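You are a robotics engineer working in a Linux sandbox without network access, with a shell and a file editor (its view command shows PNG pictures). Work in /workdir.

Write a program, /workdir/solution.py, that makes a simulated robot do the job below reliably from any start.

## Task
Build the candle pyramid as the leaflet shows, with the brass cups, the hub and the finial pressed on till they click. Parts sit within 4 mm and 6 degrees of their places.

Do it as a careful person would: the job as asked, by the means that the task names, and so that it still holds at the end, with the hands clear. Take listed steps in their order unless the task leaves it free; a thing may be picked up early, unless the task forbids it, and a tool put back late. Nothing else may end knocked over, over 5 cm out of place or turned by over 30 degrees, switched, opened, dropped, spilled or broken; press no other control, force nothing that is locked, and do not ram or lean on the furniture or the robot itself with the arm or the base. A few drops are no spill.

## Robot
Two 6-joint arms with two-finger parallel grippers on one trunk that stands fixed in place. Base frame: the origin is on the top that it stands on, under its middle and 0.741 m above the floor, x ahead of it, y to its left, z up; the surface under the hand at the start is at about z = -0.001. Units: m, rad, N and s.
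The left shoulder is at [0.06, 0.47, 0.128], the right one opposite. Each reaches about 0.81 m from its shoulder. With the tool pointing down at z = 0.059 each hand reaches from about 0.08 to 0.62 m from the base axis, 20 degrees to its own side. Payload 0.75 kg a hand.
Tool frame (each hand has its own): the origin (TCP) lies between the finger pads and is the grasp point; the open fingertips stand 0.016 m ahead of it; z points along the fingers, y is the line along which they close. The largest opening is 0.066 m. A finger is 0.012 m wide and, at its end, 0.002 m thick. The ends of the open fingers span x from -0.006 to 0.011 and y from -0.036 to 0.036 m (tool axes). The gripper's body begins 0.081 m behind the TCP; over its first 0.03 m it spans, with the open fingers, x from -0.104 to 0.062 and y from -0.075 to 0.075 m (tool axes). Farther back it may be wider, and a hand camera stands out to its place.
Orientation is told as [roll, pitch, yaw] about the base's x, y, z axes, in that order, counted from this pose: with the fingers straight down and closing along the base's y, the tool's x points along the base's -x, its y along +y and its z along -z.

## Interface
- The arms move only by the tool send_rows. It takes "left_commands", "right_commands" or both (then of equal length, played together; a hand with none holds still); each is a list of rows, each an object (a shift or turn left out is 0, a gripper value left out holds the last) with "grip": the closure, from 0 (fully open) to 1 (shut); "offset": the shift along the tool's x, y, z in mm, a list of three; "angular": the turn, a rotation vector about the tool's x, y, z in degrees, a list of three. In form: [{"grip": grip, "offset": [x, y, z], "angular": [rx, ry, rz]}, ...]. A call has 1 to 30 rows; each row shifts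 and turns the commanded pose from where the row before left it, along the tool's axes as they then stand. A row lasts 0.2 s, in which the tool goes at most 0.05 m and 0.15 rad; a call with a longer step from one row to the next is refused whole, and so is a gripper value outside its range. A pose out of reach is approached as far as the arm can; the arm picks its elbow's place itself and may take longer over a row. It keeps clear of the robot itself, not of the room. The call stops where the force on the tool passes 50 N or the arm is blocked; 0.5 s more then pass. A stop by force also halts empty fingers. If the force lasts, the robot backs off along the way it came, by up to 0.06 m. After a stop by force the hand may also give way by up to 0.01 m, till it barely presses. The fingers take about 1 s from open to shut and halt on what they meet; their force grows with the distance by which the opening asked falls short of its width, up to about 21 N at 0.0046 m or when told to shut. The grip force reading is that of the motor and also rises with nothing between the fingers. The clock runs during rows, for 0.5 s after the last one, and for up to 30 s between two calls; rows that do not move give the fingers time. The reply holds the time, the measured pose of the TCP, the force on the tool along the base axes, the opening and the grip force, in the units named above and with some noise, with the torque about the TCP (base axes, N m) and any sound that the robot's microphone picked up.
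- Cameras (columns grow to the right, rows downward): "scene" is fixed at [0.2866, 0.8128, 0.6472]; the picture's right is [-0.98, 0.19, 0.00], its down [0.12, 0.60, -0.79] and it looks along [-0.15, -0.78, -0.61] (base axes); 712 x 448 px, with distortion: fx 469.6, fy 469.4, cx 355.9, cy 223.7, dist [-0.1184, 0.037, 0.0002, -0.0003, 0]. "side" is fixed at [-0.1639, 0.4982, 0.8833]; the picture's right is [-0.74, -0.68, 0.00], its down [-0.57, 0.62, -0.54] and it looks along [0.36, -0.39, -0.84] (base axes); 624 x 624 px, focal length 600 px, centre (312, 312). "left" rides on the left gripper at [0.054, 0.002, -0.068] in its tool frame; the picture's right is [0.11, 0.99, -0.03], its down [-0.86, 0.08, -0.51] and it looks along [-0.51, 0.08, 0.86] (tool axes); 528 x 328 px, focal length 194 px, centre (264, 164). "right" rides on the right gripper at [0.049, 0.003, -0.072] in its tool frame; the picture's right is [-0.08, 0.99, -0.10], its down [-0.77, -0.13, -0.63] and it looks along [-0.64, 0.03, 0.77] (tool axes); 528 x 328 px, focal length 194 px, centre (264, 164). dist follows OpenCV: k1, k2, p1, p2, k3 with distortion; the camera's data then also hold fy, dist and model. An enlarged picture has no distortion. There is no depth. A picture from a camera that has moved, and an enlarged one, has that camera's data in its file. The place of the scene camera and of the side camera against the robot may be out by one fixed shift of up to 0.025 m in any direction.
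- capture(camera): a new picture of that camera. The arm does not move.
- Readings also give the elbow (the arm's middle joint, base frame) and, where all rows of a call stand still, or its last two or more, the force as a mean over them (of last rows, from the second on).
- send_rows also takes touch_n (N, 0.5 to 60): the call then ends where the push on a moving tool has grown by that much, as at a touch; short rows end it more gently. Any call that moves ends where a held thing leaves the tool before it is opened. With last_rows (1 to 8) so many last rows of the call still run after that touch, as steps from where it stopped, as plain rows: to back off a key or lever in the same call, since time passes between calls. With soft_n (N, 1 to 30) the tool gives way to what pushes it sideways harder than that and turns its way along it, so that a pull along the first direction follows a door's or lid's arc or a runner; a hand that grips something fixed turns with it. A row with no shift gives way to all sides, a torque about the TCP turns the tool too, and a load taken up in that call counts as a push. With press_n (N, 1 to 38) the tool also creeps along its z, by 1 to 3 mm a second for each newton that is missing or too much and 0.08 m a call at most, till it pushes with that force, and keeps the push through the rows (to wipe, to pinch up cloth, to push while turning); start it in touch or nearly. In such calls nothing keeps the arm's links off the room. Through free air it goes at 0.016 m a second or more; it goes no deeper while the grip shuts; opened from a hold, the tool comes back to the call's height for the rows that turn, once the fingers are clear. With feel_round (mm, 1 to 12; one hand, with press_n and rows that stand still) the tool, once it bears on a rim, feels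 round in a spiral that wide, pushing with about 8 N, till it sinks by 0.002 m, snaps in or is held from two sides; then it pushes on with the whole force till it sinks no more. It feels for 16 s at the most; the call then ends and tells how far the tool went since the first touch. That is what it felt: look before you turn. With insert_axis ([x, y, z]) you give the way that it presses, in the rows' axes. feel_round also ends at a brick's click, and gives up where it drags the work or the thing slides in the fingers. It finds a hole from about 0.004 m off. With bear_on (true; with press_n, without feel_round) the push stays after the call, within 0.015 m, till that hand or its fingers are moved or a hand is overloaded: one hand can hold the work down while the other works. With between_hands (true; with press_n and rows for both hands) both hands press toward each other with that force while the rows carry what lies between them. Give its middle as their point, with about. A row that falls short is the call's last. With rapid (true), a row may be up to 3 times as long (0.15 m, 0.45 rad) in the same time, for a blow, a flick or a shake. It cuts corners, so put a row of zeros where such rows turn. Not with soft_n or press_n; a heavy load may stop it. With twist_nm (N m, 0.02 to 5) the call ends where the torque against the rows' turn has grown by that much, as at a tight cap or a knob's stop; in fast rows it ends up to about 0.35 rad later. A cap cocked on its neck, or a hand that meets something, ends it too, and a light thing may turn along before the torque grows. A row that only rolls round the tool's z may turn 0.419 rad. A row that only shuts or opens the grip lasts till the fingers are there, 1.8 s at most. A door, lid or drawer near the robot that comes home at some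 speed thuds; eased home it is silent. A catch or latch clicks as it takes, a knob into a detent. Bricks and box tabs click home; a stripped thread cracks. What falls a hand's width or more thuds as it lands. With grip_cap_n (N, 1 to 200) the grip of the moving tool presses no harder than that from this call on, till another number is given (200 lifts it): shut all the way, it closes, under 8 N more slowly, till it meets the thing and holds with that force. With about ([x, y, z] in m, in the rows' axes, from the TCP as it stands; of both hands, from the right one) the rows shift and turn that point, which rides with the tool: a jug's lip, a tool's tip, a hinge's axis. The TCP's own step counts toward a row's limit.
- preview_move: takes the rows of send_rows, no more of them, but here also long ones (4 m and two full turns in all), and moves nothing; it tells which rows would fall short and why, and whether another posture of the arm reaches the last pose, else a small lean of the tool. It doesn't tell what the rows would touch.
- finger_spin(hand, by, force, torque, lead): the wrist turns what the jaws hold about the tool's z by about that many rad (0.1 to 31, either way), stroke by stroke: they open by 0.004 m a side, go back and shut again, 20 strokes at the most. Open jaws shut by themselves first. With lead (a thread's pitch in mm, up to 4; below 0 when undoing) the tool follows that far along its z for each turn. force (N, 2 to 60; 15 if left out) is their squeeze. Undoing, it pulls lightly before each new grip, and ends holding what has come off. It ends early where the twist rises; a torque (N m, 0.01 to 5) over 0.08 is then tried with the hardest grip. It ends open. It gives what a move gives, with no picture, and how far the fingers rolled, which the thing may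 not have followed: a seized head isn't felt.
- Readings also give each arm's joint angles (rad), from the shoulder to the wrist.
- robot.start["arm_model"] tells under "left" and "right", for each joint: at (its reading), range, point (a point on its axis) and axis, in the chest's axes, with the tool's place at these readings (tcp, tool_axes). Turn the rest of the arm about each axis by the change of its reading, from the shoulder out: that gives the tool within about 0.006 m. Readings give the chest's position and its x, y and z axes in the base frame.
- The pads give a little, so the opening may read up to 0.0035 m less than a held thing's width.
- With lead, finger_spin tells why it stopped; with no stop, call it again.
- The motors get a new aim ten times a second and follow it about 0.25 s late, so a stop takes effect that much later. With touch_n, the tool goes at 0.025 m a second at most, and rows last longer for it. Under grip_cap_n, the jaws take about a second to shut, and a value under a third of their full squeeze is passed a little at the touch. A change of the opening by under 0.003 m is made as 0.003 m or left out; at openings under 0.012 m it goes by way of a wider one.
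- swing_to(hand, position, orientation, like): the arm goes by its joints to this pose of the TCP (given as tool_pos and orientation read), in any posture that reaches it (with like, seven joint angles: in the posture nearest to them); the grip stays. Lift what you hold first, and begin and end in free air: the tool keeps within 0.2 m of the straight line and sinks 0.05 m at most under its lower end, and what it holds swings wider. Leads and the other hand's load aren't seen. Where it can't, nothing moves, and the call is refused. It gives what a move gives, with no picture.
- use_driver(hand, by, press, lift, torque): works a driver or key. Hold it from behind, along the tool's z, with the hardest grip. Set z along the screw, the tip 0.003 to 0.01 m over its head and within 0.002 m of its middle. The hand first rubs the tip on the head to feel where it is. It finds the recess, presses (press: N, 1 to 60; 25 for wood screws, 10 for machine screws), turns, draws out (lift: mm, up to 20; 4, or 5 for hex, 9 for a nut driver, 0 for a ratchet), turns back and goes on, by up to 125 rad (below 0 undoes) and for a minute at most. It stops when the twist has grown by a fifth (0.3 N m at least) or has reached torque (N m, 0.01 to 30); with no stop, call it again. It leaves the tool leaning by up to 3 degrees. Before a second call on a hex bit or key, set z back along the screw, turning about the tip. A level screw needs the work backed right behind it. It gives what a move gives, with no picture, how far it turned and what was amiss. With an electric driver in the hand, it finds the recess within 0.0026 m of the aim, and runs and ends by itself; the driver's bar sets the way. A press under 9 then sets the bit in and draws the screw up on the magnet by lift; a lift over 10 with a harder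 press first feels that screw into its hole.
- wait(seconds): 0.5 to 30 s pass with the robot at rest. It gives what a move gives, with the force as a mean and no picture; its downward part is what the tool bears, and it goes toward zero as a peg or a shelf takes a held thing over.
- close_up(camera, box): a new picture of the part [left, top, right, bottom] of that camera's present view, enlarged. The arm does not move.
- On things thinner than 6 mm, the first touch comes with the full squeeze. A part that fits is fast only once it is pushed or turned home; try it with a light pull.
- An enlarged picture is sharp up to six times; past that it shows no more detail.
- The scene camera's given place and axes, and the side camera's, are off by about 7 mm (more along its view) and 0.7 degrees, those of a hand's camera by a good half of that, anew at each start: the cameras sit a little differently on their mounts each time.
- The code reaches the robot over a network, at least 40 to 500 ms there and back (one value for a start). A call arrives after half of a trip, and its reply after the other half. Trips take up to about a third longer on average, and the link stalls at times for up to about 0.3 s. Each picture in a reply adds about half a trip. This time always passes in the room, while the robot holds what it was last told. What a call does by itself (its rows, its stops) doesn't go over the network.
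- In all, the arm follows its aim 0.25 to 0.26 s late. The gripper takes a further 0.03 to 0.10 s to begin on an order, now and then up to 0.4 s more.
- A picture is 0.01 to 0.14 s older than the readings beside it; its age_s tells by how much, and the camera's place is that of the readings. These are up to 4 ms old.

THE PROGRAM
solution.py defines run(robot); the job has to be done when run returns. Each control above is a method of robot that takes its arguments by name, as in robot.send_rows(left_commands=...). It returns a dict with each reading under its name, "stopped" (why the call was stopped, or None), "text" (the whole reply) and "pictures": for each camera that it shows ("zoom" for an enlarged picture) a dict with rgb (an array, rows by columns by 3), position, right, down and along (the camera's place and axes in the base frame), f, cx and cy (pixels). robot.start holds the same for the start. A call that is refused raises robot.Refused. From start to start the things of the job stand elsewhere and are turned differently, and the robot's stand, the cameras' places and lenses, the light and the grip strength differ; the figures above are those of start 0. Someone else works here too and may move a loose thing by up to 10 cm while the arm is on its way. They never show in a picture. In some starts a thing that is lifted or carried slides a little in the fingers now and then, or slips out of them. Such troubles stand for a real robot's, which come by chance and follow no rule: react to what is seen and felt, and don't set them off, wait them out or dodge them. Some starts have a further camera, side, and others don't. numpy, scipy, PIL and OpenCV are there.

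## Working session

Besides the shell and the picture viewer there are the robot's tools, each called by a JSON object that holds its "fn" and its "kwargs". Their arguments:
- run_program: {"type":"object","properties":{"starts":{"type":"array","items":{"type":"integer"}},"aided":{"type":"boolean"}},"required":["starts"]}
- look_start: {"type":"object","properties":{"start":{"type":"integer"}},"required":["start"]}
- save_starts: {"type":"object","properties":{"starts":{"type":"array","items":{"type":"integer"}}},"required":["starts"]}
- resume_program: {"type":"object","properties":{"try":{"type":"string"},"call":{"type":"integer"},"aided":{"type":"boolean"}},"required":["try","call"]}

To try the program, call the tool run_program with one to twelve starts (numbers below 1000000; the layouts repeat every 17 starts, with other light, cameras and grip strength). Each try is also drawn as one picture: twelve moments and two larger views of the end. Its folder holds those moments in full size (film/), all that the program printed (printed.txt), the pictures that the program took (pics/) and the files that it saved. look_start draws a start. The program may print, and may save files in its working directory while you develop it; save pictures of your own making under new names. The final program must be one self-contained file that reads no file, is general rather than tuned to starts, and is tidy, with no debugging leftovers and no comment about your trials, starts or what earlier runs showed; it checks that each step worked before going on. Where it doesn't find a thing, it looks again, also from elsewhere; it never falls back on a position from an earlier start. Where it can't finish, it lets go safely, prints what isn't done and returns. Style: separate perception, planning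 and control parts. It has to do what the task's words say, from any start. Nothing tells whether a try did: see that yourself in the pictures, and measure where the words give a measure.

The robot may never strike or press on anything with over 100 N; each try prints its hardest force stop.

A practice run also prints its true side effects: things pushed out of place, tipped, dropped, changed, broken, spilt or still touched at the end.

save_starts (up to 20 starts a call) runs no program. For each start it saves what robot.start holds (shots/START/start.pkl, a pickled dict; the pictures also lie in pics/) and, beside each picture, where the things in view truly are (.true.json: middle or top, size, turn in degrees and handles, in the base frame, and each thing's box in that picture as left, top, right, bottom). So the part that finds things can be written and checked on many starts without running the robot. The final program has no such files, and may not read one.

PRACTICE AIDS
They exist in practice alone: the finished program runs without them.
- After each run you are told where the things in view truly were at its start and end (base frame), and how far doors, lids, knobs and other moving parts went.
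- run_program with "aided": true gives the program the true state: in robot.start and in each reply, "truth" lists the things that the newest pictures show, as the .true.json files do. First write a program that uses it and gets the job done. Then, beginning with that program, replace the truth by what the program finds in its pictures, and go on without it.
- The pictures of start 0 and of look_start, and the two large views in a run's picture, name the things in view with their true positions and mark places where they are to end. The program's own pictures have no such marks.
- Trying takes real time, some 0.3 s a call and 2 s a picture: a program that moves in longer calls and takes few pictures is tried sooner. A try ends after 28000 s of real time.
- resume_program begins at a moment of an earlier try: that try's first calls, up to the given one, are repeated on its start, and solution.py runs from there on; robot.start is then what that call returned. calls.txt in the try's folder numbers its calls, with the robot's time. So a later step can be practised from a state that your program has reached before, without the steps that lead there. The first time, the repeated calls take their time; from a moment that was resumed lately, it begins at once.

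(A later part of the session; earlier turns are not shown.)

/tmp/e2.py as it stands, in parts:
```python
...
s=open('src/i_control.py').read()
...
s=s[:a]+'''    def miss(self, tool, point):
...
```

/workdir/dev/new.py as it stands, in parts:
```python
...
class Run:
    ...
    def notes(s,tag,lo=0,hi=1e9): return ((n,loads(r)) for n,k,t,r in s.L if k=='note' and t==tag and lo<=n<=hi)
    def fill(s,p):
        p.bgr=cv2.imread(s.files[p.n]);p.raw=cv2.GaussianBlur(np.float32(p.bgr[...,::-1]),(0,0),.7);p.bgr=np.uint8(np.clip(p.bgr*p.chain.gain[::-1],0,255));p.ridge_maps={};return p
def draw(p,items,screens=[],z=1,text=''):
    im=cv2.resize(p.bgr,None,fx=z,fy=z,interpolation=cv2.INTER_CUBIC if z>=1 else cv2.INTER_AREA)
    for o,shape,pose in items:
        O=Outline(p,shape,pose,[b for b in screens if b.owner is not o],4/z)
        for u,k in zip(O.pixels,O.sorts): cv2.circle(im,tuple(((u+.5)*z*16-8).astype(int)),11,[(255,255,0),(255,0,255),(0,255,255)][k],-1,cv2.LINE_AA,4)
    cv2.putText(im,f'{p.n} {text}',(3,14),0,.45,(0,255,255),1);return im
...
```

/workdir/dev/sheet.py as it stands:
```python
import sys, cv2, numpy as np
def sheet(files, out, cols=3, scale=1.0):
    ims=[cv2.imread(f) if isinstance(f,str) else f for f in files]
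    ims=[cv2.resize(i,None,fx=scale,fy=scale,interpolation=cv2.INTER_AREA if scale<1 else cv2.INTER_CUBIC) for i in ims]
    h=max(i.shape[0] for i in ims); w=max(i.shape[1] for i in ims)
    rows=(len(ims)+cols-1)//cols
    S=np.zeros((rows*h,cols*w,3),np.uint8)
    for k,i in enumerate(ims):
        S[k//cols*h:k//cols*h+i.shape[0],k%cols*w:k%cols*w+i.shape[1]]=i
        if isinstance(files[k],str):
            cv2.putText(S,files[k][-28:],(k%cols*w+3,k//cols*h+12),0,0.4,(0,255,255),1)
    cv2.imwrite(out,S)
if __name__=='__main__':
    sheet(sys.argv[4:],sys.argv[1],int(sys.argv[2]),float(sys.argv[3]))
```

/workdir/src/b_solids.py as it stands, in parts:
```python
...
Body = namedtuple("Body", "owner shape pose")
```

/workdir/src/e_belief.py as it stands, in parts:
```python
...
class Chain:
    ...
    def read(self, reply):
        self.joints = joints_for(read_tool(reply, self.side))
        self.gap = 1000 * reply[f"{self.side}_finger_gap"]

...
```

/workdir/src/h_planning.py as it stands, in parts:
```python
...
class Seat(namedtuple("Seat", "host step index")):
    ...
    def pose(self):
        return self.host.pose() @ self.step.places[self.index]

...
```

```bash
cd /workdir && cat dev/tail.py dev/tail2.py dev/res.py dev/dbg.sh dev/new.py dev/t6.py; ls runs | tail -20
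```

```text
# ---------------- development logging (not part of the final program) ----------------
import pickle as _pk, time as _time, traceback as _tb, io as _io, zlib as _zl
np.set_printoptions(precision=2, suppress=True, linewidth=200)
_G = globals()
class _P(_pk.Pickler):
    names = None
    def persistent_id(s, o):
        if _P.names is None: _P.names = {id(v): k for k, v in _G.items() if not k.startswith('_') and isinstance(v, (type, Kind, Shape))}; _P.names.update({id(v): 'STEPS[%d]' % i for i, v in enumerate(STEPS)})
        if id(o) in _P.names: return _P.names[id(o)]
        if isinstance(o, _Log): return '_robot'
        if isinstance(o, Kind): return '_leaflet:%r' % float(o.shape.extent[1] / 210)
        if isinstance(o, np.ndarray) and o.dtype == np.uint8 and o.ndim == 3: return '_blank'
class _U(_pk.Unpickler):
    def persistent_load(s, n):
        if n == '_blank': return np.zeros((328, 528, 3), 'u1')
        if n.startswith('_leaflet') and n not in _G: _G[n] = leaflet_kind(float(n[9:]))
        return STEPS[int(n[6])] if n.startswith('STEPS[') else _G.get(n)
def _dumps(o):
    f = _io.BytesIO(); _P(f).dump(o); return _zl.compress(f.getvalue(), 1)
def _loads(b): return _U(_io.BytesIO(_zl.decompress(b))).load()
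Picture.__getstate__ = lambda s: {k: v for k, v in s.__dict__.items() if k not in ('raw', 'image', 'edge_maps', 'ridge_maps')}
_LIGHT = [False]; _WALL = {}
Belief.__getstate__ = lambda s: {} if _LIGHT[0] else s.__dict__
class _Log:
    def __init__(s, robot):
        s.r = robot; s.start = robot.start; s.Refused = robot.Refused; s.f = open('log.pkl', 'wb'); s.n = 0; s.put('start', {}, robot.start)
    def put(s, n, k, r):
        r = dict(r); r['pictures'] = {c: {a: b for a, b in p.items() if a != 'rgb'} for c, p in r.get('pictures', {}).items()}
        _pk.dump((s.n, n, k, r), s.f); s.f.flush()
    def note(s, tag, o, light=True):
        _LIGHT[0] = light; _pk.dump((s.n, 'note', tag, _dumps(o)), s.f); s.f.flush(); _LIGHT[0] = False
    def __getattr__(s, n):
        def f(**k):
            s.n += 1; t0 = _time.time(); r = getattr(s.r, n)(**k); s.put(n, k, r); _WALL[n] = _WALL.get(n, 0) + np.array([1, _time.time() - t0])
            if r['stopped']: print('   STOP', s.n, r['stopped'][:130])
            for key in r:
                if 'sound' in key or 'heard' in key or 'micro' in key: print('   SOUND', s.n, key, r[key])
            return r
        return f
def _wrap(cls, name):
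    def deco(g):
        if hasattr(cls, name):
            f = getattr(cls, name); setattr(cls, name, lambda *a, **k: g(f, *a, **k))
    return deco
def _hooks():
    @_wrap(Arm, 'photograph')
    def _(f, s, *a, **k):
        p = f(s, *a, **k); p.n = _robot.n; return p
    @_wrap(Scene, 'observe')
    def _(f, s, thing, pictures, *a, **k):
        before = thing.pose(); J = thing.jacobian_in(pictures[0])
        _robot.note('observe', (s, thing, pictures, J @ s.belief.covariance @ J.T))
        q = f(s, thing, pictures, *a, **k); after = thing.pose()
        _robot.note('observed', (s, thing, pictures, q))
        print('   see %s %s q=%.2f moved %s tilt %.1f turn %.1f' % (thing.kind.name, [p.n for p in pictures], q, (after - before)[:3, 3].round(1),
              angle_between(after[:3, 2], UP) / DEG, norm(twist_of(inverse(before) @ after)[3:]) / DEG))
        return q
    @_wrap(Scene, 'finds')
    def _(f, s, kind, pictures, *a, **k):
        r = f(s, kind, pictures, *a, **k); _robot.note('finds', (s, kind, pictures, a, k, r))
        print('   finds', kind.name, _robot.n, [(*apply(p, kind.shape.centre).round().astype(int).tolist(), round(angle_between(p[:3, 2], UP) / DEG)) for p in r]); return r
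    @_wrap(Lookout, 'overview')
    def _(f, s, *a, **k):
        r = f(s, *a, **k); _robot.note('overview', (s, r), False); return r
    @_wrap(Lookout, 'survey')
    def _(f, s):
        f(s); _robot.note('survey', s, False)
    @_wrap(Lookout, 'calibrate')
    def _(f, s):
        f(s); print(' k', 1 / s.arms[0].chain.size, 'base', s.base.pose()[:3, 3] / s.arms[0].chain.size, twist_of(s.base.pose())[5] / DEG)
        for c in s.scene.chains: print(' ', c.side, twist_of(c.mount.value) * np.repeat([1, 57.3], 3), c.offsets.value * 1000, twist_of(inverse(c.bracket) @ c.camera.value) * np.repeat([1, 57.3], 3))
    if '_more_hooks' in _G: _more_hooks()
_run = run
import builtins as _bi
def _to_file():
    f = open('debug.txt', 'w')
    def p(*a):
        _bi.print(*a, file=f, flush=True)
        if not str(a[0]).startswith(' '): _bi.print(*a)
    _G['print'] = p
def run(robot):
    global _robot
    _robot = _Log(robot); _hooks(); _to_file(); t = _time.process_time()
    try: (_G.get('_dev_run') or _run)(_robot)
    except Exception: print(" " + _tb.format_exc()); print("CRASH", _tb.format_exc()[-160:].strip())
    print('calls', _robot.n, 'cpu', round(_time.process_time() - t)); print(' ', _WALL)

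def _more_hooks():
    def fz(a): return np.array(_last[0][a.side + '_contact_force'])
    _last = [None]; _goal = [None]
    @_wrap(Arm, 'take')
    def _(f, s, r):
        _last[0] = r
        return f(s, r)
    @_wrap(Arm, 'edge')
    def _(f, s, move, point, force):
        f(s, move, point, force); m = s.miss(_goal[0], point)
        print('      edge', _robot.n, force, move.round(1), '->', m.round(1), (twist_of(_goal[0] @ inverse(s.chain.pose()))[3:] / DEG).round(1), 'F', fz(s).round().astype(int))
    @_wrap(Arm, 'sink')
    def _(f, s, tool, point, *a):
        _goal[0] = tool; n = _robot.n; r = f(s, tool, point, *a); print('    sink', n, '+%d' % (_robot.n - n), 'left %.1f' % r, 'z %.1f' % apply(s.chain.pose(), point)[2], s.miss(tool, point)[:2].round(1), 'F %.0f' % fz(s)[2]); return r
    @_wrap(Arm, 'press')
    def _(f, s, point, *a):
        n = _robot.n; r = f(s, point, *a); print('    press', n, '+%d' % (_robot.n - n), 'z %.1f' % apply(s.chain.pose(), point)[2], 'F %.0f' % fz(s)[2]); return r
    @_wrap(Arm, 'set_gap')
    def _(f, s, gap):
        f(s, gap)
        if gap < 1: print('    gap', _robot.n, s.side, 'nominal %.1f' % (s.chain.gap * s.chain.size))
    @_wrap(Scene, 'spread')
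    def _(f, s, *a):
        r = f(s, *a); print('    spread %.2f' % r); return r
    @_wrap(Builder, 'plan')
    def _(f, s, part, step):
        _robot.note('plan', (s, part, step), False)
        arm, m = f(s, part, step); a = part.pose() @ m.hold; b = m.stop.pose @ m.spin @ m.hold
        print(' PLAN', _robot.n, part.kind.name, arm.side, m.pinch[:2], 'lean %d/%d' % (angle_between(a[:3, 2], -UP) / DEG, angle_between(b[:3, 2], -UP) / DEG), 'seat' if m.stop.seat else 'lay-by', m.stop.pose[:3, 3].round())
        return arm, m
    @_wrap(Builder, 'confirm')
    def _(f, s, part, seat, *a):
        try: return f(s, part, seat, *a)
        finally: print(' DONE', _robot.n, part.kind.name, (twist_of(inverse(seat.pose()) @ part.pose()) * np.repeat([1, 57.3], 3)).round(1))
    @_wrap(Builder, 'add_part')
    def _(f, s, step):
        _robot.note('state', s, False)
        if _G.get('_stop_at') == step.kind.name: raise SystemError('dev stop')
        return f(s, step)
"""res.py RUN CALL [stop kind]: builds a dev solution that continues from the state noted at that call"""
from new import *
import base64,subprocess
R=Run(sys.argv[1]);n=int(sys.argv[2])
b=[r for m,k,t,r in R.L if k=='note' and t=='state' and m==n]
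if not b: print('states at',[m for m,k,t,r in R.L if k=='note' and t=='state']);sys.exit()
open('/tmp/resume.py','w').write(f'''
_stop_at={(sys.argv[3] if len(sys.argv)>3 else None)!r}
def _dev_run(robot):
    import base64
    b=_loads(base64.b64decode({base64.b64encode(b[0])!r}));robot.n={n}
    for arm in b.arms: arm.in_step=False
    b.lookout.calibrate=b.lookout.survey=int
    if '_dev_go' in _G: return _dev_go(b)
    b.build()
''')
subprocess.run(['/workdir/mk.sh','/tmp/resume.py',*sys.argv[4:]])
#!/bin/bash
# dbg.sh RUN [from call] [to call]: condensed log
grep -v -e edge -e File -e '\^' -e Traceback /workdir/runs/$1/debug.txt | sed 's/  */ /g; s/\[ /[/g; s/ moved//; s/ turn [0-9.]*$//' | awk -v lo=${2:-0} -v hi=${3:-99999} '{ if (match($0,/(PLAN|DONE|sink|gap|press|STOP) [0-9]+/)) { split(substr($0,RSTART,RLENGTH),a," "); n=a[2]+0 } if (n>=lo && n<=hi) print }' | cut -c1-140
import glob,pickle,sys,os
sys.path.insert(0,'/workdir/dev')
for _f in sorted(glob.glob('/workdir/src/*.py'))+['/workdir/dev/tail.py']: exec(compile(open(_f).read(),_f,'exec'))
from sheet import sheet
loads=_loads
class Run:
    def __init__(s,name):
        s.dir=glob.glob(f'/workdir/runs/{name}')[0];s.L=[];f=open(s.dir+'/log.pkl','rb')
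        while True:
            try:s.L.append(pickle.load(f))
            except Exception:break
        F=sorted(glob.glob(s.dir+'/pics/*.png'),key=lambda x:int(x.split('/')[-1].split('_')[0]));N=[n for n,k,t,r in s.L if k in('capture','close_up')]
        s.files=dict(zip(N,F[len(F)-len(N):]))
    def notes(s,tag,lo=0,hi=1e9): return ((n,loads(r)) for n,k,t,r in s.L if k=='note' and t==tag and lo<=n<=hi)
    def fill(s,p):
        p.bgr=cv2.imread(s.files[p.n]);p.raw=cv2.GaussianBlur(np.float32(p.bgr[...,::-1]),(0,0),.7);p.bgr=np.uint8(np.clip(p.bgr*p.chain.gain[::-1],0,255));p.ridge_maps={};return p
def draw(p,items,screens=[],z=1,text=''):
    im=cv2.resize(p.bgr,None,fx=z,fy=z,interpolation=cv2.INTER_CUBIC if z>=1 else cv2.INTER_AREA)
    for o,shape,pose in items:
        O=Outline(p,shape,pose,[b for b in screens if b.owner is not o],4/z)
        for u,k in zip(O.pixels,O.sorts): cv2.circle(im,tuple(((u+.5)*z*16-8).astype(int)),11,[(255,255,0),(255,0,255),(0,255,255)][k],-1,cv2.LINE_AA,4)
    cv2.putText(im,f'{p.n} {text}',(3,14),0,.45,(0,255,255),1);return im
def commands(R):
    C={h:read_tool(R.L[0][3],h) for h in SIDES}
    for n,k,t,r in R.L:
        if k=='swing_to':
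            h=t['hand'];C[h]=read_tool({h+'_orientation':t['orientation'],h+'_tool_pos':t['position']},h)
        elif k=='send_rows':
            h=[x for x in t if 'commands' in x][0][:-9]
            for row in t[h+'_commands']: C[h]=C[h]@nudge(np.r_[row['offset'],np.array(row['angular'])*DEG])
            if r['stopped']: C[h]=read_tool(r,h)
        else: continue
        yield n,h,joints_for(C[h]),joints_for(read_tool(r,h)),r
from new import *
R=Run(sys.argv[1]);want=[int(x) for x in sys.argv[2:]];ims={}
for n,(S,th,P,q) in R.notes('observed',min(want),max(want)+12):
    for p in P:
        if p.n in want:
            R.fill(p);B=[Body(t,t.kind.shape,t.pose(p.posture)) for t in S.things if not t.lost]
            ims[p.n]=draw(p,B,B,1,'%s %s'%(p.chain.side,p.pose()[:3,3].round()))
sheet([ims[k] for k in sorted(ims)],'/workdir/view/t6.png',3,1)
013_start19
013_start20
013_start21
013_start22
013_start23
013_start24
013_start25
014_start17
014_start18
014_start19
014_start20
014_start21
014_start25
015_start22
015_start24
016_start24
017_start24
018_start24
019_start24
020_start24
```

```bash
cd /workdir && dev/dbg.sh 020_start24 461 900 | head -170
```

```text
 PLAN 468 cup left (0, 23) lean 0/0 lay-by [135. -65. 0.]
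 see cup [472] q=0.86 [-0. -0.2 0.2] tilt 0.1
 sink 474 +1 left -0.2 z 30.4 [1.5 0.4] F 0
 gap 476 left nominal 18.4
 see cup [478] q=0.81 [-0.6 -0.5 0. ] tilt 0.0
 PLAN 478 cup left (0, 23) lean 0/0 lay-by [135. -65. 0.]
 see cup [481] q=0.84 [-0.1 0.1 -0.2] tilt 0.6
 sink 483 +4 left -1.1 z 12.4 [0.3 -0.1] F 3
 see cup [496, 500] q=0.92 [-0. 0.1 -0.6] tilt 0.1
 PLAN 500 cup right (0, 23) lean 19/20 seat [312. -67. 7.]
 see cup [504] q=0.85 [0. -0.1 -0. ] tilt 0.1
 sink 506 +2 left -0.2 z 21.2 [-0.6 0.9] F 1
 gap 509 right nominal 18.4
 see cup [511] q=0.83 [-0.2 0.2 0.2] tilt 0.4
 PLAN 511 cup right (0, 23) lean 19/20 seat [312. -67. 7.]
 see cup [514] q=0.86 [0. 0. 0.] tilt 0.4
 see base [515] q=0.83 [-0.6 0.3 -0.4] tilt 0.1
 spread 0.69
 spread 0.69
 sink 517 +10 left 0.5 z 11.2 [0. -1.1] F 16
 sink 527 +3 left 7.8 z 8.4 [-2.2 -1.3] F 16
 SOUND 539 heard snap
 press 531 +8 z 3.8 F 22
 see cup [543] q=0.78 [0.2 0.3 1.7] tilt 3.7
 DONE 543 cup [0.2 -0. 1.6 3.3 1.6 -0. ]
 see cup [549, 553] q=0.90 [0.9 -0.2 -0.7] tilt 0.1
 PLAN 553 cup left (0, 23) lean 20/20 seat [358. 35. 7.]
 see cup [557] q=0.93 [-0.2 0.1 0.1] tilt 0.1
 sink 559 +2 left 0.3 z 22.2 [-0.6 -1. ] F 1
 gap 562 left nominal 18.1
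 see cup [564] q=0.89 [0.3 -0.1 0.5] tilt 0.5
 PLAN 564 cup left (0, 23) lean 19/20 seat [358. 35. 7.]
 see cup [567] q=0.94 [0.1 -0. -0. ] tilt 0.9
 see base [568] q=0.94 [0.3 0.1 0.7] tilt 0.1
 spread 0.55
 spread 0.55
 sink 570 +10 left 5.4 z 16.7 [-0.5 1.8] F 11
 see cup [582] q=0.95 [0. 0. 0.] tilt 1.9
 sink 583 +10 left 1.7 z 13.0 [0.6 0.2] F 11
 sink 593 +4 left 10.7 z 12.1 [0.2 0.4] F 17
 SOUND 604 heard snap
 press 598 +6 z 7.6 F 19
 see cup [608] q=0.96 [-0. -0.5 0.6] tilt 1.1
 DONE 608 cup [-0.3 -0.1 0.6 -0.7 0.8 0. ]
 see cup [611, 614] q=0.51 [1. 0.4 -1.3] tilt 0.1
 finds cup 614 [(132, 328, 12, 0)]
 see cup [611, 614] q=0.51 [-0.3 0.2 -0.3] tilt 0.1
 PLAN 614 cup left (0, 23) lean 19/20 seat [210. -20. 7.]
 see cup [619] q=0.11 [0. 0. 0.] tilt 0.1
Trying again, as the cup is not under the fingers.
 see cup [623, 627] q=0.05 [0. 0. 0.] tilt 0.1
 finds cup 627 []
 finds cup 636 [(138, 288, 9, 45)]
 see cup [639, 642] q=0.85 [0.2 0.2 0.7] tilt 44.5
 PLAN 642 cup left (0, 23) lean 14/29 seat [210. -20. 7.]
 see cup [646] q=0.77 [-0.1 0.1 0. ] tilt 44.4
 sink 648 +1 left 0.2 z 17.3 [-0.2 0.1] F 2
 gap 650 left nominal 18.4
 see cup [652] q=0.60 [0.4 -0.1 0.2] tilt 45.4
 PLAN 652 cup left (0, 23) lean 14/31 seat [210. -20. 7.]
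 see cup [655] q=0.86 [0. -0. 0.2] tilt 0.4
 see base [656] q=0.95 [0.1 -0.2 0.1] tilt 0.0
 spread 0.59
 spread 0.59
 sink 658 +10 left 0.4 z 11.8 [-0.2 -0. ] F 14
 SOUND 672 heard snap
 sink 668 +4 left 6.2 z 7.7 [-0.4 0.5] F 17
 see cup [676] q=0.91 [0.2 -0.2 0.4] tilt 0.1
 DONE 676 cup [-0. -0.2 0.4 -0. 0.1 -0. ]
 see cup [680, 683] q=0.27 [0. 0. 0.] tilt 60.7
 finds cup 683 [(167, 221, 10, 45)]
 see cup [680, 683] q=0.88 [-0. -0. 0.1] tilt 45.0
 PLAN 683 cup left (0, 23) lean 24/19 seat [257. 82. 7.]
 see cup [687] q=0.90 [0.1 -0.2 0.3] tilt 45.0
 sink 689 +2 left -0.0 z 17.0 [-0.3 2.2] F 1
 gap 692 left nominal 18.4
 see cup [694] q=0.83 [-0.4 -1.3 -0. ] tilt 44.7
 PLAN 694 cup left (0, 23) lean 25/19 seat [257. 82. 7.]
 see cup [697] q=0.78 [0.2 0.2 0.1] tilt 0.3
 see base [698] q=0.87 [0. -0.4 0.1] tilt 0.0
 spread 0.52
 spread 0.52
 sink 700 +9 left 0.6 z 12.2 [-0.7 1. ] F 18
 sink 709 +4 left 9.3 z 10.9 [-2.7 2.5] F 24
 press 714 +9 z 10.5 F 27
 see cup [727] q=0.86 [0.2 -0.4 3.8] tilt 5.7
 DONE 727 cup [-0.2 -0.2 3.7 5.5 1.3 0. ]
 see candle [730, 733] q=0.89 [0.6 -0.3 0.4] tilt 0.3
 PLAN 733 candle left (0, 52) lean 9/7 seat [313. -67. 22.]
 see candle [737] q=0.90 [-0. 0.2 0.1] tilt 0.2
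 sink 739 +2 left -1.0 z 54.2 [0.3 0.1] F 1
 gap 742 left nominal 12.7
 see candle [744] q=0.79 [-0.4 -0.2 1.1] tilt 0.2
 PLAN 744 candle left (0, 52) lean 9/7 seat [313. -67. 22.]
 see candle [747] q=0.70 [-0. -0. 0.3] tilt 3.7
 see cup [748] q=0.84 [-0.3 -0. -0. ] tilt 3.0
 spread 0.65
 spread 0.65
 sink 750 +6 left -0.2 z 30.9 [0.4 0. ] F -1
 sink 756 +6 left 5.1 z 21.2 [-0.8 1.1] F 8
 see candle [766] q=0.88 [0.3 -0.1 -0.1] tilt 3.4
 DONE 766 candle [0.1 -0.3 -0.1 0.4 -0.1 0. ]
 see candle [770, 773] q=0.92 [0.3 0.1 -0.3] tilt 0.1
 PLAN 773 candle left (0, 52) lean 0/1 seat [359. 34. 21.]
 see candle [777] q=0.89 [0.1 0. 0.3] tilt 0.0
 sink 779 +2 left 0.0 z 55.7 [0.3 0.3] F 2
 gap 782 left nominal 12.7
 see candle [784] q=0.87 [-0.7 -0.1 -0.3] tilt 0.6
 PLAN 784 candle left (0, 52) lean 0/1 seat [359. 34. 21.]
 see candle [787] q=0.84 [-0.1 -0. 0.2] tilt 1.4
 see cup [788] q=0.83 [0.3 -0. -0.3] tilt 1.0
 spread 0.86
 see cup [793] q=0.58 [-0.1 -0. -0.4] tilt 1.0
 see candle [793] q=0.86 [-0.5 0.2 0.3] tilt 1.2
 spread 0.44
 sink 795 +7 left -1.0 z 28.5 [0.6 -0.2] F 1
 sink 802 +6 left 5.1 z 19.6 [-1.2 1.5] F 12
 see candle [812] q=0.88 [0.1 0. -0.1] tilt 0.8
 DONE 812 candle [0.1 -0.1 -0.1 0.8 -0.1 0. ]
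 see candle [817, 820] q=0.93 [0.2 0.1 0. ] tilt 0.1
 PLAN 820 candle left (0, 52) lean 0/0 seat [210. -21. 21.]
 see candle [824] q=0.88 [-0.2 0.2 0.2] tilt 0.1
 sink 826 +2 left -0.3 z 55.0 [0.1 0. ] F 1
 gap 829 left nominal 12.7
 see candle [831] q=0.87 [-0.1 -0.2 0.6] tilt 0.7
 PLAN 831 candle left (0, 52) lean 0/0 seat [210. -21. 21.]
 see candle [834] q=0.77 [-0.2 0.3 0.1] tilt 0.1
 see cup [835] q=0.88 [0.2 -0.2 0. ] tilt 0.1
 spread 0.84
 see cup [838] q=0.45 [-0.3 0. 0.1] tilt 0.1
 see candle [838] q=0.87 [0.3 -0.2 -0.2] tilt 0.6
 spread 0.45
 sink 840 +7 left -0.8 z 29.2 [-0.1 -0.4] F 1
 sink 847 +6 left 4.7 z 19.6 [0. 1.1] F 13
 see candle [857] q=0.84 [-0. -0.4 -0.7] tilt 0.1
 DONE 857 candle [-0.3 -0.1 -0.7 -0. -0.1 0. ]
 see candle [862, 865] q=0.94 [0.2 -0.2 0. ] tilt 0.1
 PLAN 865 candle left (0, 52) lean 9/4 seat [258. 81. 24.]
 see candle [870] q=0.86 [-0.1 -0.3 0.2] tilt 0.1
 sink 872 +2 left 0.1 z 55.1 [-0.8 -0.5] F 1
 gap 875 left nominal 12.7
 see candle [877] q=0.88 [-0.7 0.4 0.8] tilt 0.7
 PLAN 877 candle left (0, 52) lean 9/3 seat [258. 81. 24.]
 see candle [880] q=0.78 [-0.6 0.5 0.4] tilt 5.9
 see cup [881] q=0.84 [0.1 -0.1 0.2] tilt 5.9
 spread 1.06
 see cup [885] q=0.70 [0. 0. -0.1] tilt 6.0
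 see candle [885] q=0.93 [1. -0.1 -0.2] tilt 5.3
 spread 0.57
 sink 887 +6 left -0.0 z 33.1 [-0.2 0. ] F 2
 sink 893 +6 left 4.5 z 22.7 [-3.1 2.7] F 16
 see candle [903] q=0.88 [0.3 -0. 0.8] tilt 8.0
```

```bash
cd /workdir && dev/dbg.sh 020_start24 900 1400 | grep -v "spread" | head -150; awk '/PLAN 694/,/DONE 727/' runs/020_start24/debug.txt | grep edge | cut -c1-140
```

```text
 DONE 903 candle [0.1 -0.2 0.8 2. -0.4 -0. ]
 see hub [908, 912] q=0.91 [-0.2 0.2 -0.2] tilt 0.2
 PLAN 912 hub right (0, 11) lean 9/9 seat [285. 6. 153.]
 see hub [916] q=0.83 [0.4 0.4 0.3] tilt 0.1
 sink 918 +2 left -0.9 z 26.8 [-0.2 -0.3] F 2
 gap 921 right nominal 52.7
 see hub [923] q=0.80 [0. -0.4 0.3] tilt 0.1
 PLAN 923 hub right (0, 11) lean 9/9 seat [285. 6. 153.]
 see hub [926] q=0.62 [0.3 0.1 -0.2] tilt 0.5
 see turntable [927] q=0.73 [0.3 0.2 -0.6] tilt 0.3
 see turntable [932] q=0.79 [-0. -0. 0.2] tilt 0.2
 see hub [932] q=0.78 [-0. -0. 0.2] tilt 0.2
 see turntable [936] q=0.75 [-0. -0. -0.] tilt 0.2
 see hub [936] q=0.79 [0. 0. -0.] tilt 0.3
 sink 938 +6 left -0.7 z 160.5 [0.9 -0.2] F 1
 sink 944 +5 left 6.9 z 153.0 [0.2 1.8] F 3
 SOUND 954 heard snap
 press 950 +4 z 151.7 F 11
 see hub [958] q=0.55 [-0.4 -0.6 -0.1] tilt 0.5
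 DONE 958 hub [-0.5 0. -0.1 -0.3 -0.5 0. ]
 see vane [963, 966] q=0.69 [-0.2 0. -0.6] tilt 3.0
 PLAN 966 vane right (14, 20.5) lean 12/10 seat [295. -9. 158.]
 see vane [971] q=0.82 [0.4 0.1 0.2] tilt 3.1
 sink 973 +2 left -0.3 z 42.2 [-0.8 -0.2] F 2
 gap 976 right nominal 9.0
 see vane [978] q=0.71 [0.4 1.3 -0.9] tilt 2.7
 PLAN 978 vane right (14, 20.5) lean 13/10 seat [295. -9. 158.]
 see vane [980] q=0.62 [-0.1 0.4 -0.5] tilt 0.5
 see hub [981] q=0.84 [0.1 -0.2 0.1] tilt 0.5
 see hub [984] q=0.60 [-0.1 -0.1 0.1] tilt 0.4
 see vane [984] q=0.71 [1.1 -1.2 2.1] tilt 1.4
 sink 986 +10 left 4.5 z 169.6 [-0.5 1.4] F 10
 see vane [998] q=0.59 [0. 0.1 -0.3] tilt 2.2
 sink 999 +11 left 4.3 z 169.4 [0.2 1.6] F 10
 see vane [1012] q=0.59 [-0. 0.1 -0.1] tilt 2.2
 sink 1013 +10 left 4.1 z 169.1 [-0.5 0.9] F 13
 see vane [1025] q=0.61 [-0.1 0.1 -0.1] tilt 2.3
 sink 1026 +10 left 4.0 z 169.1 [-0.4 1.2] F 12
 see vane [1038] q=0.60 [-0.1 0.1 -0. ] tilt 2.2
 sink 1039 +9 left 4.2 z 169.3 [-0.6 0.9] F 11
 see vane [1050] q=0.59 [-0.1 0.1 -0.1] tilt 2.0
 sink 1051 +10 left 3.9 z 169.0 [-0. 1.3] F 11
 see vane [1063] q=0.59 [-0.1 0.1 -0.1] tilt 2.3
Trying again, as the vane does not go in.
 PLAN 1063 vane right (14, 20.5) lean 10/9 seat [279. -11. 158.]
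 see vane [1067] q=0.63 [-0.1 -0.1 0.2] tilt 0.2
 see hub [1068] q=0.80 [-0.8 0.2 -0. ] tilt 0.6
 see hub [1071] q=0.89 [-0.1 -0.1 0.1] tilt 0.6
 see vane [1071] q=0.70 [-0.3 0.2 0.4] tilt 0.9
 sink 1073 +5 left -0.7 z 164.3 [1. -0.1] F 0
 sink 1078 +5 left 5.5 z 157.5 [-0.1 1.5] F 3
 see vane [1087] q=0.79 [0.2 -0.2 -0.8] tilt 2.1
 DONE 1087 vane [0.1 0.1 -0.8 -1.3 1.5 0.1]
 see vane [1092, 1095] q=0.69 [0.1 0.1 0.2] tilt 3.5
 PLAN 1095 vane right (14, 20.5) lean 13/10 seat [268. -2. 158.]
 see vane [1099] q=0.82 [0.2 -0.1 0. ] tilt 3.5
 sink 1101 +2 left 0.1 z 42.5 [-0.2 0.1] F 2
 gap 1104 right nominal 9.0
 see vane [1106] q=0.66 [0.4 0.1 -0.3] tilt 2.7
 PLAN 1106 vane right (14, 20.5) lean 12/11 seat [268. -2. 158.]
 see vane [1109] q=0.60 [-0.2 0.1 -0.3] tilt 0.8
 see hub [1110] q=0.94 [1. -1.1 -0.3] tilt 0.6
 sink 1112 +4 left 0.5 z 165.2 [-0.3 -0.2] F 1
 sink 1116 +6 left 5.1 z 156.8 [1.1 0.5] F 6
 see vane [1126] q=0.75 [-0.3 -0.1 0.1] tilt 1.8
 DONE 1126 vane [0.2 -0. 0.1 -1.1 0.6 -0. ]
 see vane [1129, 1132] q=0.67 [0.4 0.1 -0.4] tilt 3.0
 finds vane 1132 [(294, -309, 36, 3)]
 see vane [1129, 1132] q=0.67 [-0. -0. -0.1] tilt 3.0
 PLAN 1132 vane right (21, 20.5) lean 17/20 seat [285. 23. 158.]
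 see vane [1136] q=0.75 [-0.3 -0.1 -0.3] tilt 3.0
 sink 1138 +2 left -0.6 z 41.4 [0.3 -0.3] F 1
 gap 1141 right nominal 9.0
 see vane [1143] q=0.72 [0.2 -0.4 -0. ] tilt 3.0
 PLAN 1143 vane right (21, 20.5) lean 17/20 seat [285. 23. 158.]
 see vane [1146] q=0.72 [0.1 -0.2 0.1] tilt 1.6
 see hub [1147] q=0.75 [-0.8 -0.3 0.1] tilt 0.6
 see hub [1151] q=0.71 [-0. -0.1 0.2] tilt 0.8
 see vane [1151] q=0.59 [0.2 -0.3 0.7] tilt 1.9
 sink 1153 +6 left -0.4 z 164.9 [-0.7 0. ] F 0
 sink 1159 +5 left 6.3 z 158.5 [0.5 -0.4] F 7
 see vane [1168] q=0.78 [-0.4 0.1 0.4] tilt 2.5
 DONE 1168 vane [0.1 0.3 0.4 -1.9 1.7 0.9]
 see vane [1174, 1177] q=0.72 [-0.1 0.1 -0. ] tilt 3.1
 PLAN 1177 vane right (21, 20.5) lean 17/20 seat [299. 13. 158.]
 see vane [1181] q=0.79 [0.2 0.3 0.1] tilt 3.3
 sink 1183 +2 left -0.3 z 41.9 [-0.5 -0.2] F 1
 gap 1186 right nominal 9.0
 see vane [1188] q=0.72 [0.3 0.6 -0.5] tilt 3.0
 PLAN 1188 vane right (21, 20.5) lean 17/19 seat [299. 13. 158.]
 see vane [1191] q=0.64 [0.2 0. 0. ] tilt 0.3
 see hub [1192] q=0.74 [-1. 0.6 0.1] tilt 0.7
 see hub [1195] q=0.84 [-0. 0. -0.] tilt 0.8
 see vane [1195] q=0.80 [-0.6 -1.4 1.1] tilt 2.4
 sink 1197 +8 left 5.0 z 170.2 [-0.1 0.3] F 9
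 see vane [1207] q=0.54 [0.3 0.1 -0.2] tilt 2.5
 sink 1208 +10 left 3.4 z 168.6 [-1.4 0.5] F 11
 see vane [1220] q=0.65 [-0.3 0.6 0.4] tilt 2.0
 sink 1221 +10 left 3.3 z 168.5 [-0.8 0.5] F 10
 see vane [1233] q=0.70 [-0.5 0.2 0.4] tilt 2.3
 sink 1234 +6 left 0.0 z 165.2 [-1.2 -0.1] F 1
 sink 1240 +5 left 4.2 z 156.4 [-2.1 -0.9] F 12
 see vane [1249] q=0.70 [0.3 -0. 0.3] tilt 1.6
 DONE 1249 vane [0.2 -0.1 0.4 0.5 2.1 0. ]
 see vane [1254, 1257] q=0.69 [0.1 -0.2 0.1] tilt 3.4
 PLAN 1257 vane right (14, 20.5) lean 13/9 seat [298. -4. 158.]
 see vane [1262] q=0.80 [0.3 0. 0.1] tilt 3.6
 sink 1264 +2 left -1.4 z 41.2 [-0. -0.1] F 1
 gap 1267 right nominal 9.0
 see vane [1269] q=0.67 [-0.5 -1. -0.6] tilt 3.3
 PLAN 1269 vane right (14, 20.5) lean 13/10 seat [298. -4. 158.]
 see vane [1272] q=0.66 [-0.2 0.1 -0.2] tilt 0.2
 see hub [1273] q=0.77 [0.8 0.5 0.1] tilt 0.5
 see hub [1276] q=0.82 [0.1 -0.2 0.1] tilt 0.4
 see vane [1276] q=0.66 [0.7 -1.4 1.5] tilt 1.8
 see hub [1280] q=0.83 [0.2 -0.1 0.3] tilt 0.4
 see vane [1280] q=0.55 [0.2 0.2 -0. ] tilt 1.5
 sink 1282 +7 left -1.6 z 163.5 [-0.5 0.1] F -0
 sink 1289 +4 left 7.7 z 159.8 [0.9 0.9] F 2
 see vane [1297] q=0.76 [-0. -0.1 -1.3] tilt 1.7
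 DONE 1297 vane [0. -0. -1.3 0.9 0.9 -0.5]
 see vane [1302, 1305] q=0.62 [-0.8 -0.1 0.9] tilt 4.2
 finds vane 1305 [(241, -308, 36, 4)]
 see vane [1302, 1305] q=0.62 [-0. 0. -0.] tilt 4.2
 PLAN 1305 vane right (21, 20.5) lean 6/10 seat [268. 14. 158.]
 see vane [1309] q=0.72 [-0.2 0.4 -0.2] tilt 4.0
 sink 1311 +2 left -0.8 z 41.6 [0.7 -0.5] F 1
 gap 1314 right nominal 9.0
 see vane [1316] q=0.60 [-0.8 -1. 0.2] tilt 2.9
 PLAN 1316 vane right (21, 20.5) lean 6/6 seat [268. 14. 158.]
 see vane [1319] q=0.71 [0.2 0.2 -0.2] tilt 2.1
 see hub [1320] q=0.78 [0.3 -0.2 0.2] tilt 0.4
 see hub [1323] q=0.60 [0.2 -0.3 -0.1] tilt 0.7
 see vane [1323] q=0.63 [0.4 -0.2 0.3] tilt 2.3
 see hub [1327] q=0.68 [0.1 -0.4 -0.4] tilt 0.8
 see vane [1327] q=0.69 [-0.1 -0.1 -0.4] tilt 2.2
 sink 1329 +3 left 0.4 z 165.4 [-0.1 -0.2] F 1
 sink 1332 +5 left 5.9 z 157.8 [0.4 -0.6] F 7
 see vane [1341] q=0.69 [-0. 0.3 -1.1] tilt 1.7
 DONE 1341 vane [0.2 -0.1 -1.2 -1. 0.5 0.1]
 see finial [1347, 1350] q=0.90 [-0.1 0.1 0.7] tilt 89.1
 PLAN 1350 finial right (0, 27.5) lean 0/1 lay-by [435. -418. 9.]
Trying again, as the right arm finds no free way.
 see finial [1351, 1355] q=0.89 [0.1 0. -0.1] tilt 89.1
 PLAN 1355 finial right (0, 27.5) lean 0/1 lay-by [418. -412. 9.]
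Trying again, as the right arm finds no free way.
 see finial [1358, 1362] q=0.90 [0. 0.1 -0. ] tilt 89.1
 PLAN 1362 finial right (0, 27.5) lean 0/1 lay-by [435. -372. 9.]
Trying again, as the right arm finds no free way.
 see finial [1363, 1366] q=0.86 [-0.2 -0. -0. ] tilt 89.1
      edge 701 0.0 [ 0.1  0.1 -2.5] -> [  0.    0.9 -11.8] [0.3 0.1 0.2] F [1 0 0]
      edge 702 0.0 [ 0.   0.6 -2.5] -> [ 0.5 -0.6 -8.5] [0.2 0.2 0.4] F [ 0 -1  1]
      edge 703 0.0 [ 0.4 -0.4 -2.5] -> [-0.  -1.  -5.5] [-0.1  0.2  0.5] F [0 1 0]
      edge 704 0.0 [-0.  -0.7 -2.5] -> [-0.1 -0.8 -4.6] [-0.2  0.3  0.5] F [0 1 3]
      edge 705 0.0 [-0.1 -0.6 -2.5] -> [-0.3  0.1 -3.7] [0.1 0.3 0.5] F [-1  2  6]
      edge 706 0.0 [-0.2  0.1 -2.5] -> [-0.3  0.2 -3.6] [0.1 0.3 0.5] F [-4  4 13]
      edge 707 2.0 [ 0.   0.  -1.6] -> [-0.3  0.6 -1.9] [0.3 0.3 0.5] F [-3  5 13]
      edge 708 4.0 [ 0.   0.  -1.8] -> [-0.2  0.6 -1.1] [0.3 0.3 0.5] F [-3  4 16]
      edge 709 6.0 [ 0.   0.  -0.8] -> [-0.7  1.  -0.6] [0.4 0.5 0.8] F [-2  4 18]
      edge 710 0.0 [-0.5  0.7 -4. ] -> [ -1.5   1.5 -10.4] [0.6 0.7 0.6] F [-2  7 17]
      edge 711 0.0 [-1.1  1.  -4. ] -> [-2.2  2.2 -9.7] [1.  0.9 0.6] F [-2  8 19]
      edge 712 2.0 [ 0.   0.  -0.8] -> [-2.5  2.4 -9.6] [1.2 1.  0.6] F [-2  7 22]
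      edge 713 4.0 [ 0.   0.  -0.2] -> [-2.7  2.5 -9.3] [1.3 1.  0.5] F [-3  7 24]
      edge 715 8 [0. 0. 0.] -> [-3.   2.3 -9.6] [1.3 1.  0.4] F [0 0 7]
      edge 716 12 [0. 0. 0.] -> [-3.1  2.3 -9.7] [1.3 1.1 0.4] F [ 1  1 10]
      edge 717 16 [0. 0. 0.] -> [-2.9  2.3 -9.7] [1.3 1.  0.4] F [ 0 -2 13]
      edge 718 20 [0. 0. 0.] -> [-2.9  2.3 -9.6] [1.3 1.  0.4] F [ 1 -2 14]
      edge 719 24 [0. 0. 0.] -> [-2.9  2.3 -9.6] [1.3 1.  0.4] F [ 0  0 18]
      edge 720 28 [0. 0. 0.] -> [-2.9  2.2 -9.5] [1.3 1.  0.4] F [ 0 -2 21]
      edge 721 32 [0. 0. 0.] -> [-2.9  2.1 -9.2] [1.3 1.  0.4] F [ 0 -2 25]
      edge 722 36 [0. 0. 0.] -> [-3.   2.  -9.1] [1.3 1.  0.5] F [ 1 -1 25]
      edge 723 40 [0. 0. 0.] -> [-3.1  2.1 -8.9] [1.3 1.  0.5] F [ 2 -2 27]
```

```bash
cd /workdir/dev && python t6.py 020_start24 980 984 1071 1195 1276 1280 1323 1327 1151 && cat pfit.py | head -60 && python - <<'E'
import re,numpy as np
for run in ('020_start24','015_start24','015_start22'):
    L=open(f'/workdir/runs/{run}/debug.txt').read().split('\n');out=[];cur=[]
    for l in L:
        if l.startswith('      edge'):
            v=[np.array(x.split(),float) for x in re.findall(r'\[([^\]]*)\]',l)]
            if len(v)==4: cur.append(v)
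        elif l.startswith('    sink') or l.startswith('    press'):
            if len(cur)>2 and cur[0][3][2]<3:
                lag=0;s=[]
                for a,b in zip(cur,cur[1:]):
                    lag+=-b[0][2]-(b[1][2]-a[1][2]);s.append('%.1f/%d'%(lag,b[3][2]))
                out.append(' '.join(s[:7]))
            cur=[]
    print(run);print('\n'.join(out[:40:2]))
E
```

```text
from fit0 import *
from cal0 import CAL
import sheet
from scipy.optimize import least_squares
from scipy.spatial import cKDTree
K0=.2029/210
def tool(r,h): return np.array(CAL[h][2])@kin.fk(h,kin.ik(h,kin.rd_pose(r,h))+CAL[h][0])
def shots(run):
    L=kin.load('../runs/'+run);S={}
    for n,kw,r in L:
        if 'left_tool_pos' in r: last=r
        if n in('close_up','capture'):
            p=list(r['pictures'].values())[0];h=kw['camera']
            S[int(p['file'].split('/')[-1].split('_')[0])]=(p,h,last)
    return S
def getpic(S,i):
    p,h,r=S[i];pic=Pic(p);pic.r=r;pic.hand=h
    if h in CAL: pic.C=tool(r,h)@np.array(CAL[h][1])
    return pic
def fingers(gap): return Shape([Block([(x,sg*(y+gap/2),z) for z,xs,ys in((16,(-4,9),(0,2)),(-50,(-26,26),(5,24))) for x in xs for y in ys],0) for sg in(1,-1)])
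def hider(pic):
    Fs=[(fingers(pic.r[h+'_finger_gap']*1000),inverse(tool(pic.r,h))@pic.C) for h in CAL]
    return lambda Q:np.any([F.hides(apply(X,Q)*1000,X[:3,3]*1000,.5) for F,X in Fs],0)
def pfit(build,P0,pics,Ws,sig={},jit=(1e-3,.01),com=(.01,.1),rng=40,rounds=(6,4,2.5,2),z=1.3,cols=3,out='../view/a.png',k=K0,rolls=np.arange(-6,7,3.)):
    names=list(P0);p=np.array([P0[n] for n in names],float);p0=p.copy();s=np.array([sig.get(n,1.) for n in names])
    sh=build(**P0);H=[hider(pic) for pic in pics];Ts=[]
    for pic,W,h in zip(pics,Ws,H):
        T=inverse(pic.C)@W
        if rng: T,_=coarse(pic,sh,T,k,h,rng,2,rolls)
        Ts.append(T)
    N=len(pics);c=np.zeros(6)
    for L in rounds:
      for rep in range(2):
        sh=build(**dict(zip(names,p)));alt=[build(**dict(zip(names,p+.1*e))) for e in np.eye(len(p))]
        rows=[];ds=[];ws=[]
        for i,(pic,T,h) in enumerate(zip(pics,Ts,H)):
            P,Q,u,n,kind=edges(pic,sh,T,k,h,2);d,w=measure(pic,u,n,L);J=np.zeros((len(u),6*N+6+len(p)));J[:,6*i:6*i+6]=jac(pic,Q,n)@adjoint(T)
            for j,a in enumerate(alt):
                P2,Q2,u2,n2,_=edges(pic,a,T,k,None,.3);dd,m=cKDTree(np.c_[P2,3*n2]).query(np.c_[P,3*n]);J[:,6*N+6+j]=np.where(dd<1.3,((u2[m]-u)*unit(n+n2[m])).sum(1)/.1,0)
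            rows.append(J);ds.append(d);ws.append(w)
        J=np.vstack(rows);d=np.concatenate(ds);w=np.concatenate(ws)/4;x=np.zeros(J.shape[1])
        A=np.zeros((6*N+6+len(p),J.shape[1]));b=np.zeros(len(A));js=np.repeat(jit,3)
        for i,(pic,T,W) in enumerate(zip(pics,Ts,Ws)):
            A[6*i:6*i+6,6*i:6*i+6]=np.diag(1/js);A[6*i:6*i+6,6*N:6*N+6]=-np.diag(1/js);b[6*i:6*i+6]=-twist_of(inverse(W)@pic.C@T)/js
        A[6*N:6*N+6,6*N:6*N+6]=np.diag(1/np.repeat(com,3));A[6*N+6:,6*N+6:]=np.diag(1/s);b[6*N+6:]=(p0-p)/s
        for it in range(6):
            W_=w/(1+((d-J@x)/(L/3))**2)**2;x=np.linalg.solve(J.T@(W_[:,None]*J)+A.T@A,J.T@(W_*d)+A.T@b)
        Ts=[T@nudge(x[6*i:6*i+6]) for i,T in enumerate(Ts)];p=p+x[6*N+6:]
    print({n:round(float(v),2) for n,v in zip(names,p)},'common',x[6*N:6*N+6]*np.repeat([1000,57.3],3),'q',round(W_.mean()*4,2))
    sh=build(**dict(zip(names,p)));ims=[draw(pic,[(sh,T,k)],z,h) for pic,T,h in zip(pics,Ts,H)]
    if out: sheet.sheet(ims,out,cols)
    return ims,[pic.C@T for pic,T in zip(pics,Ts)]
020_start24
1.1/2 1.8/1 1.2/3
-5.3/0 -4.6/0 -2.1/0 -1.0/1 0.5/5 3.0/9 4.5/11
-1.2/1 0.8/0 0.7/1 1.3/1 2.7/4 3.9/4 5.7/6
-2.5/0 -1.3/0 0.4/0 -1.7/0 -1.4/-1
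-1.4/1 -1.8/1 -0.6/2 -1.9/1 -0.6/2 -1.1/1
-0.5/1 -0.5/0 -0.1/1 -1.2/1 -0.3/1 -0.6/1
0.2/2 -0.1/1 -0.2/0 0.2/2 0.5/2
0.6/-2 1.0/2 -1.3/2 0.5/0 0.3/1
-2.7/2 -6.4/5 -4.0/6 -1.6/6 0.8/8 3.3/8 3.9/8
-4.2/1 -6.5/4 -4.1/5 -1.9/7 0.5/7 3.0/5 4.3/9
2.5/0 -1.1/2 -5.5/5 -3.1/6 -0.6/8 1.8/8 3.5/7
-0.9/0 -1.7/1 -0.4/0 -1.0/0
0.5/0 -1.3/2 -0.3/1
0.7/2 -0.2/1 0.2/1 0.1/1 0.2/0
-5.8/2 -3.9/2 -1.5/4 1.0/4 3.3/6 3.6/7 3.6/9
1.7/1 -1.8/1 -3.3/4 -0.9/5 1.7/6 4.2/7 4.9/8
0.5/4 4.0/9 7.3/10 7.7/12
-4.9/2 -4.9/1
015_start24

015_start22
```

View /workdir/view/t6.png

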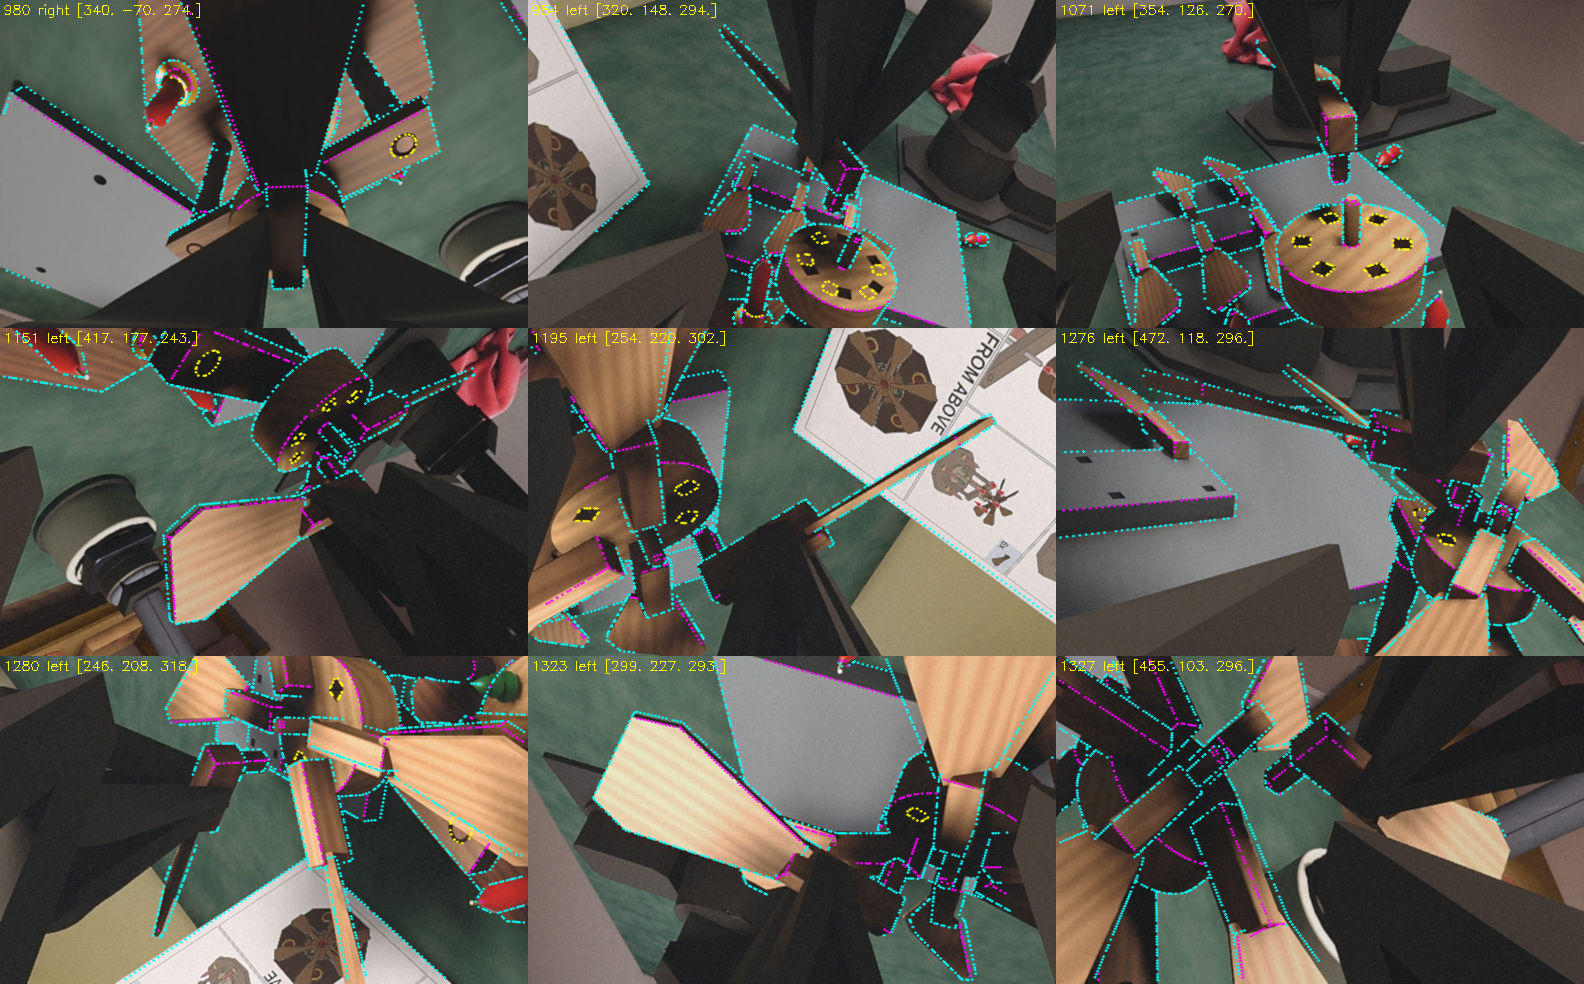

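```bash
cd /workdir/dev && cat > t9.py <<'E'
from new import *
R=Run(sys.argv[1]);want=[int(x) for x in sys.argv[2:]];ims={}
for n,(S,th,P,q) in R.notes('observed',min(want),max(want)+12):
    for p in P:
        if p.n in want and (th.kind.name==os.environ.get('K',th.kind.name)):
            R.fill(p);B=[Body(t,t.kind.shape,t.pose(p.posture)) for t in S.things if not t.lost]
            p.bgr=np.uint8(255*(p.bgr/255)**.6)
            ims[p.n]=draw(p,[b for b in B if b.owner is th],B,1.5,'%s q %.2f'%(p.chain.side,q))
sheet([ims[k] for k in sorted(ims)],'/workdir/view/t6.png',2,1)
E
K=vane python t9.py 020_start24 1071 1087 1327 971 1302 1305
```

```text
(no output)
```

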